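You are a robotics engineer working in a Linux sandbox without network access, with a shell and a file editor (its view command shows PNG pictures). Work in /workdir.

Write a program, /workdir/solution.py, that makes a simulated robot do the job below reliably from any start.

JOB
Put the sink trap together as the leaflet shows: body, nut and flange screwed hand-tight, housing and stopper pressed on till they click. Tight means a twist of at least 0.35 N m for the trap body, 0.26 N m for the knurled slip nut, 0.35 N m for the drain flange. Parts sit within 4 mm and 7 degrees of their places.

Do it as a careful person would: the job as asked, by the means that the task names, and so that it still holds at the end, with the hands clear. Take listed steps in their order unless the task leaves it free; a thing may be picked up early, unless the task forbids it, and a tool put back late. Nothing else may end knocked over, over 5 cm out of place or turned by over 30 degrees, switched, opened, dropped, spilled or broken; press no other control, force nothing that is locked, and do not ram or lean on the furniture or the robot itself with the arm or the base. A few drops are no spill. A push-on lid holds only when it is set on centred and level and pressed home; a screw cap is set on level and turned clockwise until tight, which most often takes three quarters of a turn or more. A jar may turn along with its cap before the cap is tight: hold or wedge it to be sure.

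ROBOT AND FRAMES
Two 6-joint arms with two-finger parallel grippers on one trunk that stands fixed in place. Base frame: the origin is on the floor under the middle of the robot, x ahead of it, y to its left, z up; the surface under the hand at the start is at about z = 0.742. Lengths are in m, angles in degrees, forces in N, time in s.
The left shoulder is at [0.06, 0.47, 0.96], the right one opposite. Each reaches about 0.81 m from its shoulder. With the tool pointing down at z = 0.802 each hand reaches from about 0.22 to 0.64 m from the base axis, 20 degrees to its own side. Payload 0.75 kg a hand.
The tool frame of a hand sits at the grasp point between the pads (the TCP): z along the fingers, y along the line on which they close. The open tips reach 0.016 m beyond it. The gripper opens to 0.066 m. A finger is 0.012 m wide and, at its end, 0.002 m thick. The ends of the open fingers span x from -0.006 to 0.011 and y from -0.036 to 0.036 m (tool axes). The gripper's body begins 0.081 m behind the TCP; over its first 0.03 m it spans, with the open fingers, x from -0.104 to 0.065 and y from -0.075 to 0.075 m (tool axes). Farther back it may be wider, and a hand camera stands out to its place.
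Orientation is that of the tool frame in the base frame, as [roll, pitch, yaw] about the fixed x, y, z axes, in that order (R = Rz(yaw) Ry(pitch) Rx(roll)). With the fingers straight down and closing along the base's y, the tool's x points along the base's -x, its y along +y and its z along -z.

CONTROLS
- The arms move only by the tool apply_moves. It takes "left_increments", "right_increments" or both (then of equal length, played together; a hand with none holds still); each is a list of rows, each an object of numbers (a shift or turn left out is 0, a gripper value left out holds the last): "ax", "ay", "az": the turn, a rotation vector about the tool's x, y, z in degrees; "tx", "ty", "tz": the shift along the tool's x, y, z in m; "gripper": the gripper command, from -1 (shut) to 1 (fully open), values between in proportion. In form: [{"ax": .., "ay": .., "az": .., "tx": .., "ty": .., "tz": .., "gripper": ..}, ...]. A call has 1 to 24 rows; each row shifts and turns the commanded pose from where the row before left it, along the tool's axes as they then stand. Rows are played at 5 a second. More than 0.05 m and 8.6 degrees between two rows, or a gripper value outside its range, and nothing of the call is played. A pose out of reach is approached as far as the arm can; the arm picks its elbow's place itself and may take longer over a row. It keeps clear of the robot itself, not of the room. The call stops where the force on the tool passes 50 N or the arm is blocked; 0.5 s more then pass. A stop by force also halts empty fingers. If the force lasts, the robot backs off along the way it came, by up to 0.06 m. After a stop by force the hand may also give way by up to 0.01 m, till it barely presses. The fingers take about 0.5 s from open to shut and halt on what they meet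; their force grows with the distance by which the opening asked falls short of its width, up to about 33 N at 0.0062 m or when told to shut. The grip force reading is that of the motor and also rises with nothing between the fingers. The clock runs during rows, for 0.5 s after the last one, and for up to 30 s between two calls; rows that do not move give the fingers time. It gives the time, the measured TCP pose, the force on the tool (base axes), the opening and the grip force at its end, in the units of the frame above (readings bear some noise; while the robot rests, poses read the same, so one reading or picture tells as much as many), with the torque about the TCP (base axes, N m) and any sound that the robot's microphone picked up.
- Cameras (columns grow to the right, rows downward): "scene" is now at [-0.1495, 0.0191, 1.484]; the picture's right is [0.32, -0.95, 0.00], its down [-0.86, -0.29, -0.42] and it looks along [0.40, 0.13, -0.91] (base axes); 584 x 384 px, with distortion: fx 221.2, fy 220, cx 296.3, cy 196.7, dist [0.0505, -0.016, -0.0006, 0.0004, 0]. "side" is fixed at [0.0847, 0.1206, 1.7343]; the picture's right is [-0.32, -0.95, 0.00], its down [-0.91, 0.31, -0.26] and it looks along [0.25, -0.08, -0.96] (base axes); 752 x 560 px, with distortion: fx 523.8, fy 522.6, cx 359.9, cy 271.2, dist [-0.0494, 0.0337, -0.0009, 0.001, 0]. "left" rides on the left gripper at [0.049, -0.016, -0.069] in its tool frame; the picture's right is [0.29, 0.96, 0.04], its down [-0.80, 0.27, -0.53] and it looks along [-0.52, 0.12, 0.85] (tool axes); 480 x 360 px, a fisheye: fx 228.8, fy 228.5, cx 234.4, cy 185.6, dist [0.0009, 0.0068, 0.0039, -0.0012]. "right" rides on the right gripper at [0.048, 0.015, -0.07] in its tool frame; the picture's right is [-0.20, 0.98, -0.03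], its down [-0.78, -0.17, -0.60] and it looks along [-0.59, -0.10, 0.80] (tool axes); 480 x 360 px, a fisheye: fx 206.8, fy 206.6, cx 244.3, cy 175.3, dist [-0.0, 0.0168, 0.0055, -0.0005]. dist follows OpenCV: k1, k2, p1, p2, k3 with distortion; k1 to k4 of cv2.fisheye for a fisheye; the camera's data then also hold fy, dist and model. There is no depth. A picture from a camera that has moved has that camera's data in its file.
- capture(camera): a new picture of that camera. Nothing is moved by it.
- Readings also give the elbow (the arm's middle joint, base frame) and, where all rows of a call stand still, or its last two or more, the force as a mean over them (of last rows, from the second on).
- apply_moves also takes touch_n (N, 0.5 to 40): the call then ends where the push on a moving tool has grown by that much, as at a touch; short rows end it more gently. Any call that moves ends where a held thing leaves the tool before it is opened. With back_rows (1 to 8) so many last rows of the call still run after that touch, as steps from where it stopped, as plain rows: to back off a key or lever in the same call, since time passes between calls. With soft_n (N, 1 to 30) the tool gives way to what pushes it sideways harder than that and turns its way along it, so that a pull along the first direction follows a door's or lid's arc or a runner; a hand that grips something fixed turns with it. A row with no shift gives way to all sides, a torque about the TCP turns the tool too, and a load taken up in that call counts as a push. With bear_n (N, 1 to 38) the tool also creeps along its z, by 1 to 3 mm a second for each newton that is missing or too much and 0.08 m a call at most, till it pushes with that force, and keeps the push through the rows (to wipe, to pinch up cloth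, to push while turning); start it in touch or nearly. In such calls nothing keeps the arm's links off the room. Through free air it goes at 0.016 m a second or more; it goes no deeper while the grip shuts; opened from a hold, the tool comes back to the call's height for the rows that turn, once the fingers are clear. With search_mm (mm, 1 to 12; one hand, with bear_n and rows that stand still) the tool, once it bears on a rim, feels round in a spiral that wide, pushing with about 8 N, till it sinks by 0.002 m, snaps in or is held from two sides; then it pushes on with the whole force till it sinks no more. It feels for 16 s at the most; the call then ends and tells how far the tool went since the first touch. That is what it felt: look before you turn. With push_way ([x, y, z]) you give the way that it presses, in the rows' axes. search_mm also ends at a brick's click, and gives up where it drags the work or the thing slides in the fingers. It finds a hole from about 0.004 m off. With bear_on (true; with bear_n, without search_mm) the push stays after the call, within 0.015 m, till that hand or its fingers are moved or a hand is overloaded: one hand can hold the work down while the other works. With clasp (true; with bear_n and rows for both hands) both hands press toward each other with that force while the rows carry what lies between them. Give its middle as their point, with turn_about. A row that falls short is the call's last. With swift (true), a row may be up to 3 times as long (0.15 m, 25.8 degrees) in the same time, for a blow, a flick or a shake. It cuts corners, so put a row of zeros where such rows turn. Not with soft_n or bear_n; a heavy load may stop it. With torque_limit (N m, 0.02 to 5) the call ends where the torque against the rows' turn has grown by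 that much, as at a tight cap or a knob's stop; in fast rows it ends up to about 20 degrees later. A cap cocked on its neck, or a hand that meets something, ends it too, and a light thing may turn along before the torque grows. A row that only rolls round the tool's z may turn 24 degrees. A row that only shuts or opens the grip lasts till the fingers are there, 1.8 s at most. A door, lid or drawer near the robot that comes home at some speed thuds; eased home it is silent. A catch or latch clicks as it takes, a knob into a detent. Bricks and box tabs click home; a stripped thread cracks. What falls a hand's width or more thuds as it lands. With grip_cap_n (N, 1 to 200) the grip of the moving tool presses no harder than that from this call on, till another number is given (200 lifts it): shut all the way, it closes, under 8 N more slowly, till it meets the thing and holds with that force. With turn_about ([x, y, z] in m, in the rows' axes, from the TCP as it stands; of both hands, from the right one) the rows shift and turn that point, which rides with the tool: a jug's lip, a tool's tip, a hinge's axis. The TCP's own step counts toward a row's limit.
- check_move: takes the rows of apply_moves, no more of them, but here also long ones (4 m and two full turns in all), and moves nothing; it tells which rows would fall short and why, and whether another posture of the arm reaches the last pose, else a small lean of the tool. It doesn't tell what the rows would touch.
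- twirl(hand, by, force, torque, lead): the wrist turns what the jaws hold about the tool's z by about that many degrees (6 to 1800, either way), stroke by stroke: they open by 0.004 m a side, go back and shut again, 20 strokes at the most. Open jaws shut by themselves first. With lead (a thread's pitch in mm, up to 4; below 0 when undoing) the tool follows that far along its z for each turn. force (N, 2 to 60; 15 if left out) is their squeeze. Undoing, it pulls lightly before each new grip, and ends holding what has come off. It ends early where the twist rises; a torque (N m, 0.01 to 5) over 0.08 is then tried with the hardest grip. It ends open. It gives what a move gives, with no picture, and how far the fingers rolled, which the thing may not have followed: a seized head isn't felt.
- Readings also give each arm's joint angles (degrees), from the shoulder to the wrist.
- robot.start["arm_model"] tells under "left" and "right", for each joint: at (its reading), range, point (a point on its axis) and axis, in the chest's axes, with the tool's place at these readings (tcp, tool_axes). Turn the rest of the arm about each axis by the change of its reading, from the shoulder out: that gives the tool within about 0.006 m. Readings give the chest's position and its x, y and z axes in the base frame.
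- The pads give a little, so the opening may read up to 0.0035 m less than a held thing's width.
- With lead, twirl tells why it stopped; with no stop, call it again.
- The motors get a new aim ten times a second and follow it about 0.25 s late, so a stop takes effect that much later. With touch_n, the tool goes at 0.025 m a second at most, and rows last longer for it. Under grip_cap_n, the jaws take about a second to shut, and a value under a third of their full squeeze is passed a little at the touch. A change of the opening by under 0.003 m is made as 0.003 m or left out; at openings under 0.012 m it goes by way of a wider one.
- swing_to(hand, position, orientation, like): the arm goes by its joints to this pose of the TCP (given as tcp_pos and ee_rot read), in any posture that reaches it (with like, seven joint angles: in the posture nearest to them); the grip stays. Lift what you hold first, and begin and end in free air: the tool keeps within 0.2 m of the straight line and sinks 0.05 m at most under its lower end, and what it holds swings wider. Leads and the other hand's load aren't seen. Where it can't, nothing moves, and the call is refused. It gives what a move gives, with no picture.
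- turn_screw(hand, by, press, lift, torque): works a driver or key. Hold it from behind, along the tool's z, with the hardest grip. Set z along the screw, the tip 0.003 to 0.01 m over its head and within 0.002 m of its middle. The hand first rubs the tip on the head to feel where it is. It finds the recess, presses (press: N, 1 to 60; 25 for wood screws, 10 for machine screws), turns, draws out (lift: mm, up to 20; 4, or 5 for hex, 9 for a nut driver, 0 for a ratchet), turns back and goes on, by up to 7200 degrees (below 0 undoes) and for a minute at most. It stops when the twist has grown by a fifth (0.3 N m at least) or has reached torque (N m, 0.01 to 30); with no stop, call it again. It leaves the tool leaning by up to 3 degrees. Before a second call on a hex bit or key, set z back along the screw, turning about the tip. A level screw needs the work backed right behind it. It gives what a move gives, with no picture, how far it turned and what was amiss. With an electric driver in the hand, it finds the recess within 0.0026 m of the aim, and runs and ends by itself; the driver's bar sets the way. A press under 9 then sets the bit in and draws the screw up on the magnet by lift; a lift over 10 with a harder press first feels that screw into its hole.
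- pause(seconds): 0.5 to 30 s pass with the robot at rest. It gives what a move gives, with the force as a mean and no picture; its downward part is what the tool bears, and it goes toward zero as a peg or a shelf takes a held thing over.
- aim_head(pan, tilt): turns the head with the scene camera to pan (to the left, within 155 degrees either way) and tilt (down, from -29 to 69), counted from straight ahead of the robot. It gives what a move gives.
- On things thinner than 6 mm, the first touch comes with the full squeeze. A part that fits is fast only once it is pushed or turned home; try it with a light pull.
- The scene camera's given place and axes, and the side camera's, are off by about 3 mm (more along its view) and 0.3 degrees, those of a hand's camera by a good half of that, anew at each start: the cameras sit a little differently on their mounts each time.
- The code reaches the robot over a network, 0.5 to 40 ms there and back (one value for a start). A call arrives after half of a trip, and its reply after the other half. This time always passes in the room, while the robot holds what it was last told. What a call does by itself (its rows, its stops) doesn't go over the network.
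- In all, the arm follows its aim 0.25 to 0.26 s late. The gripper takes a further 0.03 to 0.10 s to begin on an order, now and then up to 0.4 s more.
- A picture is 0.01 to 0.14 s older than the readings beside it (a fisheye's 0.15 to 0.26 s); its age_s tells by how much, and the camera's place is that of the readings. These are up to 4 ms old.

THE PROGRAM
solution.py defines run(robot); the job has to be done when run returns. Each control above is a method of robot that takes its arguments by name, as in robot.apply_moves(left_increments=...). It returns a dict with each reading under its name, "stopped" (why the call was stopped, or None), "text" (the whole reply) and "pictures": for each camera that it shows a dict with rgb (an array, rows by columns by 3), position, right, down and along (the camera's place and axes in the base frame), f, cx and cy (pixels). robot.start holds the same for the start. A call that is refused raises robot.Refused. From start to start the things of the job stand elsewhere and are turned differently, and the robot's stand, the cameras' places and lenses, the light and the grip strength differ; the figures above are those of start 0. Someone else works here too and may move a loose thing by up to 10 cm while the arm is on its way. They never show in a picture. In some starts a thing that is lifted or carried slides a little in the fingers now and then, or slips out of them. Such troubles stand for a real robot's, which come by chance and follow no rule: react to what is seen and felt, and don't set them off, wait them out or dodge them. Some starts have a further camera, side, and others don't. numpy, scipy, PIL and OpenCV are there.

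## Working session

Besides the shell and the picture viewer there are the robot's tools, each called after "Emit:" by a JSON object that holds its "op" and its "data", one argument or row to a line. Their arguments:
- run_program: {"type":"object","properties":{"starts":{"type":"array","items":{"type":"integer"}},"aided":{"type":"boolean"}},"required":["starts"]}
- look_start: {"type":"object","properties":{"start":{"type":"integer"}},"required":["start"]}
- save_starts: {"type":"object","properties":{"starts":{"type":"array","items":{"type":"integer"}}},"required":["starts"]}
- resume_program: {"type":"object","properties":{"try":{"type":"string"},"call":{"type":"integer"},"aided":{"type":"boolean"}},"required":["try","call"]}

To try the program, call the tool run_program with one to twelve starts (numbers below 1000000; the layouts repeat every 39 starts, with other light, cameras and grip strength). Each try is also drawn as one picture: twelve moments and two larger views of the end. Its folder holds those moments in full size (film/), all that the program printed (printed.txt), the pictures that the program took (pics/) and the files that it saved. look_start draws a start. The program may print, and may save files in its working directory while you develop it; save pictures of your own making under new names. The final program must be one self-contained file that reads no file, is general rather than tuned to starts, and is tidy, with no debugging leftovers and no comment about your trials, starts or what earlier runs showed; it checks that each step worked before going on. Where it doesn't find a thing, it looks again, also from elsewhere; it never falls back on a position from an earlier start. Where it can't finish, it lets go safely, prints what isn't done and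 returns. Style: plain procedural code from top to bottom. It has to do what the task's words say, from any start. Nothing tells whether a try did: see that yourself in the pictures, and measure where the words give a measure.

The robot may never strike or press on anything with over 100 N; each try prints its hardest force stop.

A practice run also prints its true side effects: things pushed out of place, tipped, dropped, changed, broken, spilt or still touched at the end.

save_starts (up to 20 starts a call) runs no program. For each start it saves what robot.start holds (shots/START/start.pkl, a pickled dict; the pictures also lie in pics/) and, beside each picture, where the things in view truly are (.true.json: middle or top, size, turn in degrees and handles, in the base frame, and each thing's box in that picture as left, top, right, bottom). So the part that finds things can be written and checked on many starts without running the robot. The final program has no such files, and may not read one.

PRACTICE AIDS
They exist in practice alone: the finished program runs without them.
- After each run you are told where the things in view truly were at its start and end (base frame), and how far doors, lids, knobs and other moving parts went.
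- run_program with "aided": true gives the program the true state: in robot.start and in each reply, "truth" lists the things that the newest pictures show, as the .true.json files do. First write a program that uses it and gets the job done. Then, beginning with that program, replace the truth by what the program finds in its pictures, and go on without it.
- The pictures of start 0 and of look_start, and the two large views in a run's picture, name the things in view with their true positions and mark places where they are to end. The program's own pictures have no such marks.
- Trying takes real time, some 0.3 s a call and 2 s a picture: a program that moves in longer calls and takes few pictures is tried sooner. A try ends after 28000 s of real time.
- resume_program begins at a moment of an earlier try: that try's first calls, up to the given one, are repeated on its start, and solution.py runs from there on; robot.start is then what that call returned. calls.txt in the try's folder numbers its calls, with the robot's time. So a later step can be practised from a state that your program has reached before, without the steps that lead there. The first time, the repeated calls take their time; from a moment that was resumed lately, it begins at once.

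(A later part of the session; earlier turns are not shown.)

```bash
cd /workdir && wc -l src/*.py && cat src/00_head.py src/10_math.py src/20_arm.py
```

```text
   13 src/00_head.py
   73 src/10_math.py
  199 src/20_arm.py
   50 src/30_cam.py
  152 src/35_calib.py
  224 src/40_parts.py
   42 src/50_survey.py
  197 src/55_find.py
  175 src/60_moves.py
  130 src/70_look.py
  186 src/75_grasp.py
  355 src/80_build.py
   54 src/90_run.py
 1850 total
"""Put the sink trap together with two soft arms and the cameras on their hands."""
from types import SimpleNamespace as Record

import cv2
import numpy as np
from scipy import sparse
from scipy.sparse.csgraph import connected_components
from scipy.spatial import ConvexHull, KDTree
from scipy.spatial.transform import Rotation

MM = 0.001
DEG = np.pi / 180
UP = np.array([0.0, 0.0, 1.0])


# ---------------------------------------------------------------- poses

def unit(v):
    v = np.asarray(v, float)
    return v / (np.linalg.norm(v, axis=-1, keepdims=True) + 1e-12)


def length(v):
    return np.linalg.norm(v, axis=-1)


def turn(vector):
    return Rotation.from_rotvec(vector).as_matrix()


def turn_vector(matrix):
    return Rotation.from_matrix(matrix).as_rotvec()


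def about(axis, angle):
    """Rotation about x (0), y (1) or z (2)."""
    i, j = (axis + 1) % 3, (axis + 2) % 3
    matrix = np.eye(3)
    matrix[i, i] = matrix[j, j] = np.cos(angle)
    matrix[j, i] = np.sin(angle)
    matrix[i, j] = -matrix[j, i]
    return matrix


def angle_between(a, b):
    return np.arctan2(length(np.cross(a, b)), np.dot(a, b))


def turn_onto(a, b):
    """The shortest rotation that takes direction a to direction b."""
    return turn(unit(np.cross(a, b)) * angle_between(a, b))


def wrap(angle):
    return (angle + np.pi) % (2 * np.pi) - np.pi


def heading(angle):
    return np.array([np.cos(angle), np.sin(angle), 0.0])


def pose(rotation, position):
    matrix = np.eye(4)
    matrix[:3, :3], matrix[:3, 3] = rotation, position
    return matrix


def inverse(frame):
    return pose(frame[:3, :3].T, -frame[:3, :3].T @ frame[:3, 3])


def apply(frame, points):
    return np.asarray(points) @ frame[:3, :3].T + frame[:3, 3]


def shifted(frame, shift):
    return pose(frame[:3, :3], frame[:3, 3] + shift)


def swung(frame, rotation, centre):
    """The frame after a rotation about a point."""
    return pose(rotation, centre - rotation @ centre) @ frame


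def cross_matrix(v):
    return np.cross(np.eye(3), v[..., None, :])


# ---------------------------------------------------------------- arms

TOOL_IN_LINK = np.array([[0.0, 0, 1], [0, 1, 0], [-1, 0, 0]])
OPEN = 66 * MM
STIFFNESS = np.array([43, 200, 200, 78, 37, 10.4])


def make_arm(start, name):
    """Link lengths from the robot's own model; joint angles are counted right-handed on both arms."""
    model = start["arm_model"][name]
    point = np.array(model["point"])
    upper = point[3] - point[1]
    mirror = np.sign(model["axis"][0][2])
    return Record(
        name=name, shoulder=point[1] + start["chest position"], upper=length(upper),
        crank=angle_between(UP, upper) - model["at"][1] * DEG, fore=length(point[5] - point[3]),
        hand=length(model["tcp"] - point[5]), sign=np.array([mirror, 1, 1, mirror, 1, mirror]),
        limits=np.delete(model["range"], 2, 0) * DEG, mount=None, lens=None, errors=np.zeros(15),
        read=None, aim=None, gap=OPEN, force=None, moment=None, holds=None,
        side=np.zeros(6), bias=np.zeros(6), play=np.zeros(6))


def chain(arm, q):
    """Tool pose, joint axes and points on them, for true joint angles."""
    waist = about(2, q[0])
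    elbow = arm.shoulder + arm.upper * (waist @ about(1, q[1] + arm.crank))[:, 2]
    fore = waist @ about(1, q[1] + q[2] - np.pi / 2) @ about(0, q[3])
    wrist = elbow + arm.fore * fore[:, 0]
    link = fore @ about(1, q[4]) @ about(0, q[5])
    axes = np.array([UP, waist[:, 1], waist[:, 1], fore[:, 0], fore[:, 1], link[:, 0]])
    points = np.array([arm.shoulder, arm.shoulder, elbow, wrist, wrist, wrist])
    return pose(link @ TOOL_IN_LINK, wrist + arm.hand * link[:, 0]), axes, points


def jacobian(arm, q, point):
    """Shift of a point that rides on the tool, and the tool's turn, for each joint."""
    _, axes, points = chain(arm, q)
    return np.vstack([np.cross(axes, point - points).T, axes.T])


def solve(arm, tool, near=None, margin=True):
    """True joint angles for a tool pose, or None where the arm can't take it with room to spare."""
    reach = tool[:3, 3] - arm.hand * tool[:3, 2] - arm.shoulder
    span = length(reach)
    if not 0.15 < span < arm.upper + arm.fore - 0.008 * margin:
        return None
    waist = np.arctan2(reach[1], reach[0])
    slope = np.arccos(reach[2] / span)
    upper = slope - np.arccos((arm.upper ** 2 + span ** 2 - arm.fore ** 2) / (2 * arm.upper * span))
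    fore = slope + np.arccos((arm.fore ** 2 + span ** 2 - arm.upper ** 2) / (2 * arm.fore * span))
    wrist = (about(2, waist) @ about(1, fore - np.pi / 2)).T @ tool[:3, :3] @ TOOL_IN_LINK.T
    options = []
    for flip in (1, -1):
        q = np.array([waist, upper - arm.crank, fore - upper + arm.crank,
                      np.arctan2(flip * wrist[1, 0], -flip * wrist[2, 0]),
                      flip * np.arccos(np.clip(wrist[0, 0], -1, 1)),
                      np.arctan2(flip * wrist[0, 1], flip * wrist[0, 2])])
        options.append((abs(q[3] - (0 if near is None else near[3])), flip, q))
    q = min(options)[2]
    motor = q - arm.errors[:6]
    inside = np.all((motor > arm.limits[:, 0] + 3 * DEG) & (motor < arm.limits[:, 1] - 3 * DEG))
    return q if inside or not margin else None


def levers(arm, q):
    """How far the arm's weight hangs out from the shoulder, the elbow and the wrist."""
    hand = arm.hand * (np.sin(q[1] + q[2]) * np.cos(q[4]) + np.cos(q[1] + q[2]) * np.sin(q[4]) * np.cos(q[3]))
    fore = arm.fore * np.sin(q[1] + q[2]) + 0.35 * hand
    return np.array([0, 1.6 * arm.upper * np.sin(q[1] + arm.crank) + fore, fore, 0, hand, 0])


def joint_errors(arm, q):
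    """Matrix from the joints' zero errors and the links' bending to true minus read angles."""
    return np.hstack([np.eye(6), np.diag(levers(arm, q))[:, [1, 2, 4]]])


def true_angles(arm, read=None):
    read = arm.read if read is None else read
    return read + joint_errors(arm, read) @ arm.errors[:9]


def tool_pose(arm, read=None):
    return chain(arm, true_angles(arm, read))[0]


def read_pose(reply, name):
    return pose(Rotation.from_euler("xyz", reply[name + "_ee_rot"], degrees=True).as_matrix(),
                reply[name + "_tcp_pos"])


def take_readings(job, reply):
    """Keep what a reply tells. The tool's position sharpens the coarser joint readings."""
    job.reply = reply
    job.heard += str(reply.get("heard") or "")
    for arm in job.arms:
        q = np.delete(reply[arm.name + "_joint angles"], 2) * DEG * arm.sign
        tool, told = chain(arm, q)[0], read_pose(reply, arm.name)
        weight = np.repeat([15.0, 1.0], 3)
        miss = np.r_[told[:3, 3] - tool[:3, 3], turn_vector(told[:3, :3] @ tool[:3, :3].T)] * weight
        slope = jacobian(arm, q, tool[:3, 3]) * weight[:, None]
        arm.read = q + np.linalg.solve(slope.T @ slope + np.eye(6), slope.T @ miss)
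        arm.gap = reply[arm.name + "_finger_gap"]
        arm.force = np.array(reply.get(arm.name + "_mean force", reply[arm.name + "_wrist_force"]))
        arm.moment = np.array(reply[arm.name + "_moment"])
    return reply


def friction(arm, q):
    """How far a motor's aim gets ahead before the joint moves."""
    return (np.array([0.12, 0, 0.3, 0.1, 0.12, 0.2]) + levers(arm, q) * [0, 1.3, 0, 0, 0, 0]) * DEG + arm.play


def lead(arm, q):
    """How far the motors' aim must lie beyond the true angles q, against sag and friction."""
    sag = levers(arm, q) * [0, 1.8, 1.8, 0, 1.0, 0] * DEG
    return arm.side * friction(arm, q) - sag + arm.bias - joint_errors(arm, q) @ arm.errors[:9]


def rows_between(arm, first, last):
    """Rows that take the commanded pose from one set of motor aims to the next."""
    step = inverse(chain(arm, first)[0]) @ chain(arm, last)[0]
    spin = turn_vector(step[:3, :3]) / DEG
    if length(step[:3, 3]) > 0.048 or length(spin) > 8.5:
        middle = (first + last) / 2
        return rows_between(arm, first, middle) + rows_between(arm, middle, last)
    return [dict(zip(("tx", "ty", "tz", "ax", "ay", "az"), np.r_[step[:3, 3], spin].tolist()))]


def learn_lag(arm, goal):
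    """Adapt the sag and friction figures to where a free move has ended."""
    miss = np.clip(goal - true_angles(arm), -DEG, DEG) * (abs(arm.side) > 0.99)
    arm.bias += 0.4 * miss
    arm.play = np.clip(arm.play + 0.15 * miss * arm.side, -0.1 * DEG * np.array([1, 4, 3, 1, 1, 1]), 0.6 * DEG)


def play(job, arm, rows):
    """Play rows. A stop leaves the motors' aim where the arm has got to."""
    for k in range(0, len(rows), 24):
        reply = take_readings(job, job.robot.apply_moves(**{arm.name + "_increments": rows[k:k + 24]}))
        if reply["stopped"] or "out of reach" in reply["text"]:
            arm.aim = arm.read
            raise RuntimeError("the %s arm was stopped: %s" % (arm.name, reply["stopped"] or "out of reach"))


def drive(job, arm, aims, rest=0):
    """Take the motors through a list of aims."""
    rows = [row for one, two in zip([arm.aim] + aims, aims) for row in rows_between(arm, one, two)]
    play(job, arm, rows + [{"tz": 0.0}] * rest)
    arm.aim = aims[-1]


def roll(job, arm, angle, pace):
    """Turn the hand about its own axis, by at most pace a row."""
    count = int(abs(angle) / pace) + 1
    play(job, arm, [{"az": float(angle / DEG / count)}] * count)
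    arm.aim = arm.aim + angle * np.eye(6)[5]


def follow(job, arm, path, free=True):
    """Run through true joint angles, one a row."""
    aims, before = [], true_angles(arm)
    for q in path:
        arm.side = np.clip(arm.side + (q - before) / (0.08 * DEG), -1, 1)
        aims.append(q + lead(arm, q))
        before = q
    drive(job, arm, aims, rest=1)
    if free:
        learn_lag(arm, before)


def creep(job, arm, point, ahead, aside):
    """Move a point that rides on the tool ahead, and aside as far as neither shoulder nor elbow has to turn
    back. The commanded orientation stays as it is, since small turns are carried out in jerks."""
    q = true_angles(arm)
    slope = jacobian(arm, q, point)
    if abs(aside @ unit(slope[:3, 0])) > 0.15 * MM:
        side = np.sign(aside @ slope[:3, 0])
        aside = aside + 0.8 * (side - arm.side[0]) * friction(arm, q)[0] * slope[:3, 0]
        arm.side[0] = side
    along, across = np.linalg.solve(slope, np.c_[np.r_[ahead, 0, 0, 0], np.r_[aside, 0, 0, 0]]).T
    across[[1, 2, 4]] /= max(1, *(-across * arm.side / np.maximum(along * arm.side, 1e-9))[1:3])
    drive(job, arm, [solve(arm, shifted(chain(arm, arm.aim)[0], slope[:3] @ (along + across)), arm.aim, margin=False)])


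def swing(job, arm, q):
    """Go to joint angles by the robot's own joint move; this also makes the motors' aim known."""
    arm.side = np.clip(arm.side + (q - true_angles(arm)) / (0.08 * DEG), -1, 1)
    aim = q + lead(arm, q)
    tool = chain(arm, aim)[0]
    take_readings(job, job.robot.swing_to(
        hand=arm.name, position=tool[:3, 3].tolist(), like=np.insert(aim * arm.sign / DEG, 2, 0).tolist(),
        orientation=Rotation.from_matrix(tool[:3, :3]).as_euler("xyz", degrees=True).tolist()))
    arm.aim = aim


def set_fingers(job, arm, gap):
    play(job, arm, [{"gripper": float(np.clip(2 * gap / OPEN - 1, -1, 1))}])
```

```bash
cd /workdir && cat src/60_moves.py src/70_look.py
```

```text
# ---------------------------------------------------------------- moving clear of things

TIP = np.array([4 * MM, 0, 16 * MM])
HAND_BOXES = np.array([[(-36, -76, -112), (31, 76, -75)], [(-112, -22, -136), (-36, 22, -96)],
                       [(36, -29, -92), (64, 29, -64)], [(-42, -42, -230), (42, 42, -112)]]) * MM


def hand_points(gap):
    """Points that fill the fingers, and points that fill the rest of the hand, in the tool's frame."""
    fingers = [hull[:4] * k + hull[4:] * (1 - k) for hull in finger_hulls(gap) for k in np.linspace(0, 1, 5)]
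    fingers += [(level[:2] + level[2:]) / 2 for level in fingers]
    boxes = [np.stack(np.meshgrid(*[np.linspace(a, b, int((b - a) / 0.022) + 2) for a, b in box.T]), -1)
             for box in HAND_BOXES]
    return np.vstack(fingers), np.vstack([box.reshape(-1, 3) for box in boxes])


def bulk(job, part):
    """Radius, bottom and top of cylinders that hold a part, whichever way the body's outlet points."""
    outlet = [(48 * MM, 13 * MM, 43 * MM)] * (part.name == "body")
    return np.array([*part.shape[:, 1:4], *outlet]) * job.scale


def load_points(job, arm):
    """Points round the held part, in the tool's frame."""
    if not arm.holds:
        return np.zeros((0, 3))
    ring = np.array([heading(angle) for angle in np.arange(12) * 30 * DEG])
    return apply(arm.holds.frame, np.vstack([radius * ring + z * UP for radius, *ends in bulk(job, arm.holds) for z in ends]))


def distance_to(job, part, points):
    local = apply(inverse(place_of(part)), points)
    radius, low, high = bulk(job, part).T[:, :, None]
    gaps = np.stack([length(local[:, :2]) - radius, np.maximum(low - local[:, 2], local[:, 2] - high)], -1)
    return (length(np.maximum(gaps, 0)) + np.minimum(gaps.max(2), 0)).min()


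def over_base(arm, tool):
    """How much higher the wrist is than the robot allows it to be near its own base."""
    x, _, z = apply(tool, -arm.hand * UP)
    return z - np.interp(x, (0.205, 0.235), (0.868, 0.76))


def clearance(job, arm, tool, gap, skip=(), load=None):
    """Room between a hand at this pose and everything round it. The fingers may reach down to the board,
    unless the hand is on its way, when the points of its load are given."""
    fingers, body = hand_points(gap)
    points = apply(tool, np.vstack([fingers, body] + ([] if load is None else [load])))
    lowest = points[len(fingers) * (load is None):, 2].min()
    room = [lowest - job.board - 8 * MM, job.scenery.query(points)[0].min() - 15 * MM, over_base(arm, tool) + 12 * MM]
    return min(room + [distance_to(job, part, points) for part in job.parts.values()
                       if part.hand is None and part.name not in skip])


def nearest_posture(arm, tool, near):
    """Joint angles for a pose, raised over the base and drawn in toward the shoulder as far as needed."""
    tool = shifted(tool, max(-over_base(arm, tool), 0) * UP)
    inward = unit((arm.shoulder - tool[:3, 3]) * [1, 1, 0])
    for draw in np.arange(0, 0.2, 0.004):
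        q = solve(arm, shifted(tool, inward * draw), near)
        if q is not None:
            return q
    raise RuntimeError("a pose is out of the %s arm's reach" % arm.name)


def eased(arm, first, last, step):
    """Joint angles from first to last, gently at both ends."""
    one, two = chain(arm, first)[0], chain(arm, last)[0]
    count = int(max(length(two[:3, 3] - one[:3, 3]) / step, abs(last - first).max() / (6 * DEG))) + 1
    return [first + (last - first) * (1 - np.cos(np.pi * k / count)) / 2 for k in range(1, count + 1)]


def travel(job, arm, goal):
    """Go to a tool pose: up, across at the lowest height that clears everything, and down.
    Rows can't take the wrist through its straight posture, so there the arm swings by its joints."""
    first = true_angles(arm)
    last = nearest_posture(arm, goal, None)
    ends = [chain(arm, q)[0] for q in (first, last)]
    load = load_points(job, arm)
    for height in job.board + np.arange(0.04, 0.38, 0.03):
        rise, over = [nearest_posture(arm, shifted(tool, UP * max(height - tool[2, 3], 0)), q)
                      for tool, q in zip(ends, (first, last))]
        if all(clearance(job, arm, chain(arm, q)[0], arm.gap, load=load) > 10 * MM
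               for q in [rise] + eased(arm, rise, over, 20 * MM)):
            break
    path = eased(arm, first, rise, 20 * MM) + eased(arm, rise, over, 20 * MM) + eased(arm, over, last, 20 * MM)
    if any(q[4] * first[4] < 0 for q in path):
        path = [q for q in path if abs(q[4]) > 15 * DEG] + [last]
    rows = []
    for before, q in zip([first] + path, path):
        if before[4] * q[4] < 0:
            follow(job, arm, rows or [before], free=False)
            swing(job, arm, q)
            rows = []
        rows.append(q)
    follow(job, arm, rows)


def pressing(arm, q, force):
    """Further motor aim with which the fingertips press straight down."""
    return -jacobian(arm, q, apply(chain(arm, q)[0], TIP * UP))[2] * force / STIFFNESS


def work_point(arm):
    """The underside of the part in the hand, or else the fingertips, in the tool's frame."""
    return arm.holds.frame[:3, 3] if arm.holds else TIP


def miss_of(arm, goal):
    return apply(tool_pose(arm), work_point(arm)) - apply(goal, work_point(arm))


def feed(job, arm, goal, most=4.0, way=-UP):
    """Go on straight to a pose in short steps, shortest at both ends, where touches are expected.
    Stops once the hand presses with the given force; returns the distance that is left."""
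    miss = miss_of(arm, goal)
    first, left, lag, free, push = -miss @ way, -miss @ way, 0.0, -arm.force @ way, 0.0
    while left > 0.8 * MM and (lag < 2 * MM or push < most) and push < most + 5 and lag < 20 * MM:
        step = np.clip(0.4 * min(left, first - left) * (lag < 1.5 * MM and push < 2), 2 * MM, 6 * MM)
        step = min(step, max(left, 1.2 * MM))
        creep(job, arm, apply(tool_pose(arm), work_point(arm)), step * way, -0.6 * (miss + left * way))
        miss = miss_of(arm, goal)
        gone, left, push = left + miss @ way, -miss @ way, -arm.force @ way - free
        lag = max(lag + step - gone, 0) * (0.5 if gone > 0.5 * step else 1)
        free += 0.4 * push * (lag < 1 * MM)
        trace(job, arm, "down", step, miss, lag / MM)
    return left


def straight(job, arm, goal, free=False):
    """Go straight to a pose with the same orientation, gently at first."""
    shift = tool_pose(arm)[:3, 3] - goal[:3, 3]
    shares = 1 - np.linspace(0, 1, int(length(shift) / (7 * MM)) + 3)[1:] ** 1.5
    follow(job, arm, [nearest_posture(arm, shifted(goal, shift * share), true_angles(arm)) for share in shares], free)


def rise(job, arm, height):
    straight(job, arm, shifted(tool_pose(arm), height * UP))


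def run_up(arm, goal):
    """Where a descent to a pose begins: above it and a little aside, so that shoulder and elbow are already
    turning their way when the hand gets there."""
    _, axes, points = chain(arm, nearest_posture(arm, goal, None))
    swings = np.cross(axes[1:3], points[3] - points[1:3])
    return 18 * MM * UP + 0.7 * DEG * np.sign(UP @ np.linalg.pinv(swings)) @ swings


def line_up(job, arm, goal, slack=1 * MM):
    """Come down to a pose in free air; go up and come again if the hand ends beside it."""
    offset, start = np.zeros(3), run_up(arm, goal)
    for _ in range(3):
        if length(miss_of(arm, goal) - start) > 5 * MM:
            straight(job, arm, shifted(goal, start + offset))
        straight(job, arm, shifted(goal, 0.45 * start + offset), free=True)
        feed(job, arm, goal)
        if length(miss_of(arm, goal)[:2]) < slack:
            return
        offset = offset - miss_of(arm, goal) * [1, 1, 0]


def leaning(yaw, lean):
    """Orientation of a hand whose fingers point down and, by the lean, toward the heading yaw."""
    return about(2, yaw) @ about(1, -lean) @ FINGERS_DOWN


def park(job, arm):
    if abs(true_angles(arm) - PARKED).max() > 5 * DEG:
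        travel(job, arm, chain(arm, PARKED)[0])


def other_arm(job, arm):
    return job.arms[arm is job.arms[0]]


# ---------------------------------------------------------------- close looks

def outward(arm, point):
    return np.arctan2(*(point - arm.shoulder)[1::-1])


def viewpoints(job, arm, parts):
    """Two tool poses, well apart, from which the hand's camera sees much of the parts' outlines."""
    target, options = top_of(job, parts[0]), []
    tool, load = tool_pose(arm), load_points(job, arm)
    shot = Record(arm=arm, lens=arm.lens, gap=arm.gap, clear=None, reads={a.name: a.read for a in job.arms})
    for lean in (0, 15, 30, 40, 50):
        yaw = outward(arm, target)
        rotation = leaning(yaw, lean * DEG)
        lowest = (np.vstack([hand_points(arm.gap)[0], load]) @ rotation[2]).min()
        for back in (-50, -25, 0, 25, 50):
            for aside in (-60, -30, 30, 60):
                place = target + about(2, yaw) @ [-back * MM, aside * MM, 16 * MM - lowest]
                q = solve(arm, pose(rotation, place))
                if q is None or q[4] < 20 * DEG:
                    continue
                if clearance(job, arm, pose(rotation, place), arm.gap, load=load) < 10 * MM:
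                    continue
                shot.reads[arm.name] = q - joint_errors(arm, q) @ arm.errors[:9]
                eye = camera_pose(shot)[:3, 3]
                seen = sum(len(in_sight(job, shot, part, job.parts.values(), 6 * MM)[0]) for part in parts)
                options.append((seen / length(eye - target), unit(eye - target), pose(rotation, place)))
    pairs = [(one, two) for k, one in enumerate(options) for two in options[:k]]
    if not pairs:
        raise RuntimeError("the %s hand can't get a view of the %s" % (arm.name, parts[0].name))
    best = max(pairs, key=lambda p: p[0][0] * p[1][0] * min(length(p[0][1] - p[1][1]), 0.6))
    return sorted((option[2] for option in best), key=lambda view: length(view[:3, 3] - tool[:3, 3]))


def two_views(job, arm, parts):
    shots = []
    for view in viewpoints(job, arm, parts):
        travel(job, arm, view)
        shots.append(snap(job, arm))
    return shots


def refit(job, shots, parts, wide=0.0, tilt=0.01 * DEG, high=0.2 * MM):
    """Bring parts that hang together into line with the pictures; wide and high: how far off they may be."""
    others, before = list(job.parts.values()), place_of(parts[0], shots[0])
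    if wide:
        rough_fit(job, shots, parts, others, wide, high)
    score = fit_parts(job, shots, parts, others, doubt=1.2 * MM + 10 * MM * tilt, tilt=tilt, lift=high)
    trace_fit(job, shots, parts, before, score)
    return score


def see_load(job, arm, shots):
    """See how the held part sits in the fingers, in which it may have slid; returns the fit's score."""
    part, before = arm.holds, arm.holds.frame
    firm, frame = refit(job, shots, [part], tilt=(3 if part.name in RINGS else 0.7) * DEG, high=0.7 * MM), part.frame
    part.frame = before
    slid = refit(job, shots, [part], wide=7 * MM, tilt=7 * DEG, high=7 * MM)
    if slid < firm + 0.05:
        part.frame = frame
    return max(firm, slid)


def check_load(job, arm, shots):
    if see_load(job, arm, shots) < FOUND or not grips(job, arm, arm.holds):
        raise RuntimeError("the %s doesn't show in the fingers" % arm.holds.name)


def on_axis(job, height):
    """A point on the trap's axis, at a height in mm of the nominal size."""
    return job.parts["cup"].frame[:3, 3] + height * MM * job.scale * UP


def height_of(job, point):
    return (point[2] - job.parts["cup"].frame[2, 3]) / MM / job.scale


def upper_parts(job):
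    """The firm parts at the top of the trap as far as it is built, the topmost first."""
    parts = [job.parts[name] for name in job.built if name not in RINGS + ("strainer",)]
    parts.sort(key=lambda part: -top_of(job, part)[2])
    return [part for part in parts if top_of(job, part)[2] > top_of(job, parts[0])[2] - 50 * MM]


def centre_trap(job, point):
    for name in job.built:
        job.parts[name].frame = pose(np.eye(3), [point[0], point[1], job.parts[name].frame[2, 3]])


def check_trap(job, shots, part, high=0.2 * MM):
    """Find the trap's axis where it passes through one of its parts."""
    parts = upper_parts(job)
    if refit(job, shots, parts, wide=9 * MM) < SURE:
        refit(job, shots, parts, wide=36 * MM)
    centre_trap(job, parts[0].frame[:3, 3])
    score = refit(job, shots, [part], high=high)
    centre_trap(job, part.frame[:3, 3])
    if score < FOUND:
        raise RuntimeError("the %s doesn't show where it was" % part.name)


def outlet_heading(job, shots):
    """Which way the trap body's outlet points."""
    body, angles = job.parts["body"], np.arange(72) * 5 * DEG
    outlet = Record(name="outlet", shape=np.array([(11.5, 13, 20, 48, 0, 0)]) * MM)
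    frames = [body.frame @ pose(about(2, angle) @ about(1, np.pi / 2), 30 * MM * job.scale * UP) for angle in angles]
    return angles[np.argmax([try_shifts(job, shots, [copy_at(outlet, frame)], [body], np.zeros((1, 3)), 1.0, 2 * MM)
                             for frame in frames])]


def see_gasket(job, shots, seat):
    """How far the gasket's top lies above its seat, and how that grows toward x and y, in mm. The neck hides
    the far side of a seated gasket, so its outer edge is sought there at all heights."""
    gasket, lifts, found = job.parts["gasket"], np.arange(-3, 20, 0.4), 0
    out = np.array([heading(angle) for angle in np.arange(72) * 5 * DEG])
    for shot in shots:
        cup = copy_at(job.parts["cup"], job.parts["cup"].frame)
        fit_parts(job, [shot], [cup], [job.parts["strainer"]], doubt=1.2 * MM, tilt=0.01 * DEG, lift=0.01 * MM)
        eye = apply(inverse(cup.frame), camera_pose(shot)[:3, 3])
        points = job.scale * (gasket.shape[0, 1] * out + (seat - 0.4 + lifts[:, None, None]) * MM * UP)
        hidden = behind(job.scale * cup.shape[-1:] * [1, 1.08, 1, 1, 1, 1], points.reshape(-1, 3), eye)
        seen = ~hidden.reshape(-1, len(out)) & (out[:, :2] @ unit(eye[:2]) < 0.2)
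        edges = along_edges(shot, apply(cup.frame, points), np.cross(UP, out))
        found = found + (edges - 0.35) * seen
    planes = lattice((10, 8, 8), 0.5) + [8, 0, 0]
    rows = np.round((planes[:, :1] + planes[:, 1:] @ out[:, :2].T - lifts[0]) / 0.4).astype(int)
    inside = (rows.min(1) >= 0) & (rows.max(1) < len(lifts))
    return planes[inside][found[rows[inside], np.arange(len(out))].sum(1).argmax()]
```

```bash
cd /workdir && cat src/75_grasp.py src/90_run.py
```

```text
# ---------------------------------------------------------------- taking parts

# Height of the fingertips above the underside of a part that is carried, in mm at the nominal size.
GRIP_AT = dict(cup=22, strainer=43, gasket=0, body=45.5, pipe=55, washer=1.5, nut=3, housing=19, seal=2,
               flange=13, stopper=16)


def grip_width(job, part, level=None):
    """How wide a part is between fingers whose tips are at a level."""
    if part.name in RINGS:
        return (part.shape[0, 1] - part.shape[0, 0]) * job.scale
    return 2 * job.scale * part.shape[part.shape[:, 3] > (level or GRIP_AT[part.name]) * MM, 1].max()


def grip_opening(job, part, level=None):
    return min(grip_width(job, part, level) + 14 * MM, OPEN)


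def grip_pose(job, arm, part, frame, yaw, lean):
    """Tool pose that takes a part, lying at this frame, round its middle or, if a ring, by its wall.
    The lean counts from the part's axis."""
    rotation = turn_onto(UP, frame[:3, 2]) @ leaning(yaw, lean)
    point = apply(frame, (GRIP_AT[part.name] * MM * job.scale + 4 * MM * np.sin(lean)) * UP)
    if part.name in RINGS:
        point = point - np.sign(arm.mount[1, 3]) * rotation[:, 1] * part.shape[0, :2].mean() * job.scale
        return pose(rotation, point - rotation @ (TIP + [3 * MM * np.sin(lean), 0, 0]))
    deeper = np.interp(lean / DEG, (45, 80), (0, 7)) * MM
    return pose(rotation, point - rotation @ (TIP + [8 * MM * np.sin(lean) - 1 * MM - deeper, 0, -deeper]))


def strain_of(arm, tool):
    """How awkward a pose is for the arm: near the end of its reach, or with the forearm twisted."""
    q = solve(arm, tool)
    if q is None or q[4] < 10 * DEG:
        return np.inf
    spare = arm.upper + arm.fore - length(chain(arm, q)[2][3] - arm.shoulder)
    return (0.025 / spare) ** 2 + q[3] ** 2 + 0.03 * q[5] ** 2 + (0.3 / q[4]) ** 2


def easiest(job, arm, poses, gap, skip):
    """The cost and the number of the pose that the arm takes most easily and with most room."""
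    best = (np.inf, 0)
    strains = [max(strain_of(arm, tool), strain_of(arm, shifted(tool, 30 * MM * UP))) for tool in poses]
    for k in np.argsort(strains):
        if strains[k] >= best[0]:
            break
        room = min(clearance(job, arm, shifted(poses[k], z * UP), gap, skip) for z in (0, 30 * MM))
        if room > 2 * MM:
            best = min(best, (strains[k] + (12 * MM / room) ** 2, k))
    return best


def best_grasp(job, part, start, target, leans=(0, 10, 20, 30, 40, 50)):
    """Choose the arm, the hand's lean and its headings for taking a part at one frame and setting it at another.
    A ring is set down with the hand heading outward, so that the arm's first joint alone can draw it aside."""
    options, gap = [], grip_opening(job, part)
    ends = (start, [part.name], 24), (target, [part.name] + job.built, 1 if part.name in RINGS else 24)
    for arm in job.arms:
        for lean in np.array(leans) * DEG:
            costs, headings = [], []
            for frame, skip, count in ends:
                yaws = outward(arm, frame[:3, 3]) + np.arange(count) * 15 * DEG
                cost, k = easiest(job, arm, [grip_pose(job, arm, part, frame, yaw, lean) for yaw in yaws], gap, skip)
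                costs.append(cost)
                headings.append(yaws[k])
            options.append(Record(cost=costs[0] + 1.5 * costs[1] + 2 * lean ** 2, arm=arm, lean=lean,
                                  yaw=headings[0], then=headings[1], target=target))
    return min(options, key=lambda option: option.cost)


def grips(job, arm, part, level=None):
    width = grip_width(job, part, level)
    return max(width - 4.5 * MM, 0.4 * MM) < arm.gap < width + 2.5 * MM


def shut_on(job, arm, part, level=None):
    set_fingers(job, arm, 0)
    trace(job, arm, "shut", grip_width(job, part, level))
    if not grips(job, arm, part, level):
        raise RuntimeError("the fingers didn't shut on the %s" % part.name)


def take(job, part, grasp):
    """Look at a part from just above, pick it up and see how it sits in the fingers."""
    if np.isinf(grasp.cost):
        raise RuntimeError("no hand can take the %s to its place" % part.name)
    arm = grasp.arm
    trace(job, arm, "===== take " + part.name + " " + arm.name, grasp.lean / DEG, grasp.yaw / DEG, grasp.then / DEG, grasp.cost)
    park(job, other_arm(job, arm))
    goal = grip_pose(job, arm, part, part.frame, grasp.yaw, grasp.lean)
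    above = (heights(job, part)[1] - apply(goal, TIP)[2] + 2 * MM + 6 * MM * abs(goal[2, 0])) * UP
    set_fingers(job, arm, max(grip_opening(job, part), 40 * MM))
    travel(job, arm, shifted(goal, above + run_up(arm, goal)))
    if refit(job, [snap(job, arm)], [part], wide=8 * MM) < FOUND:
        raise RuntimeError("the %s doesn't show where it was" % part.name)
    goal = grip_pose(job, arm, part, part.frame, grasp.yaw, grasp.lean)
    set_fingers(job, arm, grip_opening(job, part))
    line_up(job, arm, shifted(goal, above), 2 * MM)
    if feed(job, arm, goal) > 4 * MM:
        raise RuntimeError("the fingers didn't get round the %s" % part.name)
    shut_on(job, arm, part)
    arm.came_from = Record(target=part.frame, then=grasp.yaw)
    part.frame, part.hand, arm.holds = inverse(tool_pose(arm)) @ part.frame, arm, part
    rise(job, arm, 25 * MM)
    check_load(job, arm, [snap(job, arm)])


def let_go(job, arm):
    part = arm.holds
    part.frame, part.hand, arm.holds = place_of(part), None, None
    set_fingers(job, arm, 13 * MM if part.name in RINGS else grip_opening(job, part))


def carry_pose(arm, target, yaw):
    """Tool pose that brings the held part to a target frame, with the hand toward a heading."""
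    frame, rotation = arm.holds.frame, leaning(yaw, 0)
    rotation = turn_onto(UP, target[:3, 2]) @ turn_onto(rotation @ frame[:3, 2], UP) @ rotation
    return pose(rotation, target[:3, 3] - rotation @ frame[:3, 3])


def set_down(job, arm, plan):
    """Lower the held part to the plan's target until it is felt to rest, and let it go."""
    part, goal = arm.holds, carry_pose(arm, plan.target, plan.then)
    travel(job, arm, shifted(goal, 8 * MM * UP + run_up(arm, goal)))
    see_load(job, arm, [snap(job, arm)])
    goal = carry_pose(arm, plan.target, plan.then)
    line_up(job, arm, shifted(goal, 6 * MM * UP), 5 * MM)
    feed(job, arm, shifted(goal, -10 * MM * UP), 2)
    let_go(job, arm)
    part.frame = pose(plan.target[:3, :3], [*part.frame[:2, 3], plan.target[2, 3]])
    rise(job, arm, heights(job, part)[1] - apply(tool_pose(arm), TIP)[2] + 20 * MM)


def board_places(job, part):
    """Free places on the board, and a cost for those with little room or near the outermost parts."""
    places = job.board_outline.mean(0) + lattice((0.2, 0.3, 0), 5 * MM)
    inside = np.array([cv2.pointPolygonTest(np.float32(job.board_outline[:, :2]), p[:2], True) for p in places])
    taken = job.rails + [middle_of(job, other) for other in job.parts.values() if other is not part]
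    room = np.min([length((places - spot)[:, :2]) for spot in taken], 0)
    good = (inside > 0) & (room > 62 * MM)
    return places[good], (6 * MM / (inside[good] + 2 * MM)) ** 2 + (30 * MM / (room[good] - 58 * MM)) ** 2


def move_cup(job):
    """Stand the cup where one hand can work on the trap from straight above and the other reaches it too."""
    cup = job.parts["cup"]
    places, cost = board_places(job, cup)
    reach = np.array([length((places - arm.shoulder)[:, :2]) for arm in job.arms])
    for span, limit, ease in zip(np.sort(reach, 0), (0.555, 0.75), (0.025, 0.08)):
        cost += (ease / np.maximum(limit - span, 1e-4)) ** 2
    best = np.argmin(cost + np.maximum(0.36 - places[:, 0], 0) / 0.02)
    job.worker = job.arms[reach[:, best].argmin()]
    grasp = best_grasp(job, cup, cup.frame, pose(np.eye(3), places[best]))
    take(job, cup, grasp)
    set_down(job, grasp.arm, grasp)
    job.built = ["cup"]


def plan_turn_over(job, part):
    """A move that stands a fallen part up or, where no hand can, lays it so that one can next time."""
    places, cost = board_places(job, part)
    cost += (length(places - middle_of(job, part)) / 0.2) ** 2 + ((places[:, 0] - 0.36) / 0.06) ** 2
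    if job.built:
        cost += (0.15 / length((places - on_axis(job, 0))[:, :2])) ** 4
    upright, *others = [shifted(frame, places[cost.argmin()]) for frame in resting_frames(job, part)]
    direct = best_grasp(job, part, part.frame, upright)
    if direct.cost < 15:
        return direct
    options = [(direct.cost, direct)]
    for frame in [frame for frame in others if frame[2, 2] > -0.3][::2]:
        first = best_grasp(job, part, part.frame, frame, (60, 90, 120, 135))
        options.append((first.cost + best_grasp(job, part, frame, upright, (30, 50)).cost, first))
    return min(options, key=lambda option: option[0])[1]


def stand_up(job, part):
    for _ in range(4):
        if angle_between(part.frame[:3, 2], UP) < 25 * DEG:
            return
        grasp = plan_turn_over(job, part)
        take(job, part, grasp)
        set_down(job, grasp.arm, grasp)
        look_again(job, part)
    raise RuntimeError("the %s can't be stood up" % part.name)


# ---------------------------------------------------------------- the job

def stand_back(job):
    """From wherever a step has ended: let go of the trap, put back what a hand carries, and take both hands clear."""
    for arm in sorted(job.arms, key=lambda arm: -tool_pose(arm)[2, 2]):
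        if arm.holds and grips(job, arm, arm.holds):
            rise(job, arm, 20 * MM)
            set_down(job, arm, arm.came_from)
        elif arm.holds:
            let_go(job, arm)
        withdraw(job, arm)
        set_fingers(job, arm, arm.gap + 12 * MM)
        rise(job, arm, 20 * MM)
        park(job, arm)
        swing(job, arm, PARKED)


def attempt(job, name, *steps):
    """Take steps until one goes wrong; tells whether all of them worked."""
    try:
        for step, *things in steps:
            step(job, *things)
    except (RuntimeError, job.robot.Refused) as trouble:
        print("%s: %s" % (name, trouble))
        trace_trouble(job, trouble)
        return False
    return True


def run(robot):
    job = Record(robot=robot, arms=[make_arm(robot.start, name) for name in ("left", "right")], heard="", built=[])
    take_readings(job, robot.start)
    if not any(attempt(job, "looking round", [find_everything]) for _ in range(2)):
        print("Not done: the parts weren't all found, so nothing is put together.")
        return
    build_all(job, list(SHAPES))


def build_all(job, left):
    while left:
        part = job.parts[left[0]]
        if not (attempt(job, part.name, [add_part, part]) or any(
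                attempt(job, part.name, [stand_back], [look_again, part], [add_part, part]) for _ in range(RETRIES))):
            break
        left.pop(0)
        trace_done(job, part)
    if not attempt(job, "standing back", [stand_back]):
        attempt(job, "letting go", *[[set_fingers, arm, OPEN] for arm in job.arms], [stand_back])
    print("Not done: %s." % ", ".join(left) if left else "The trap is put together.")


RETRIES = 3
```

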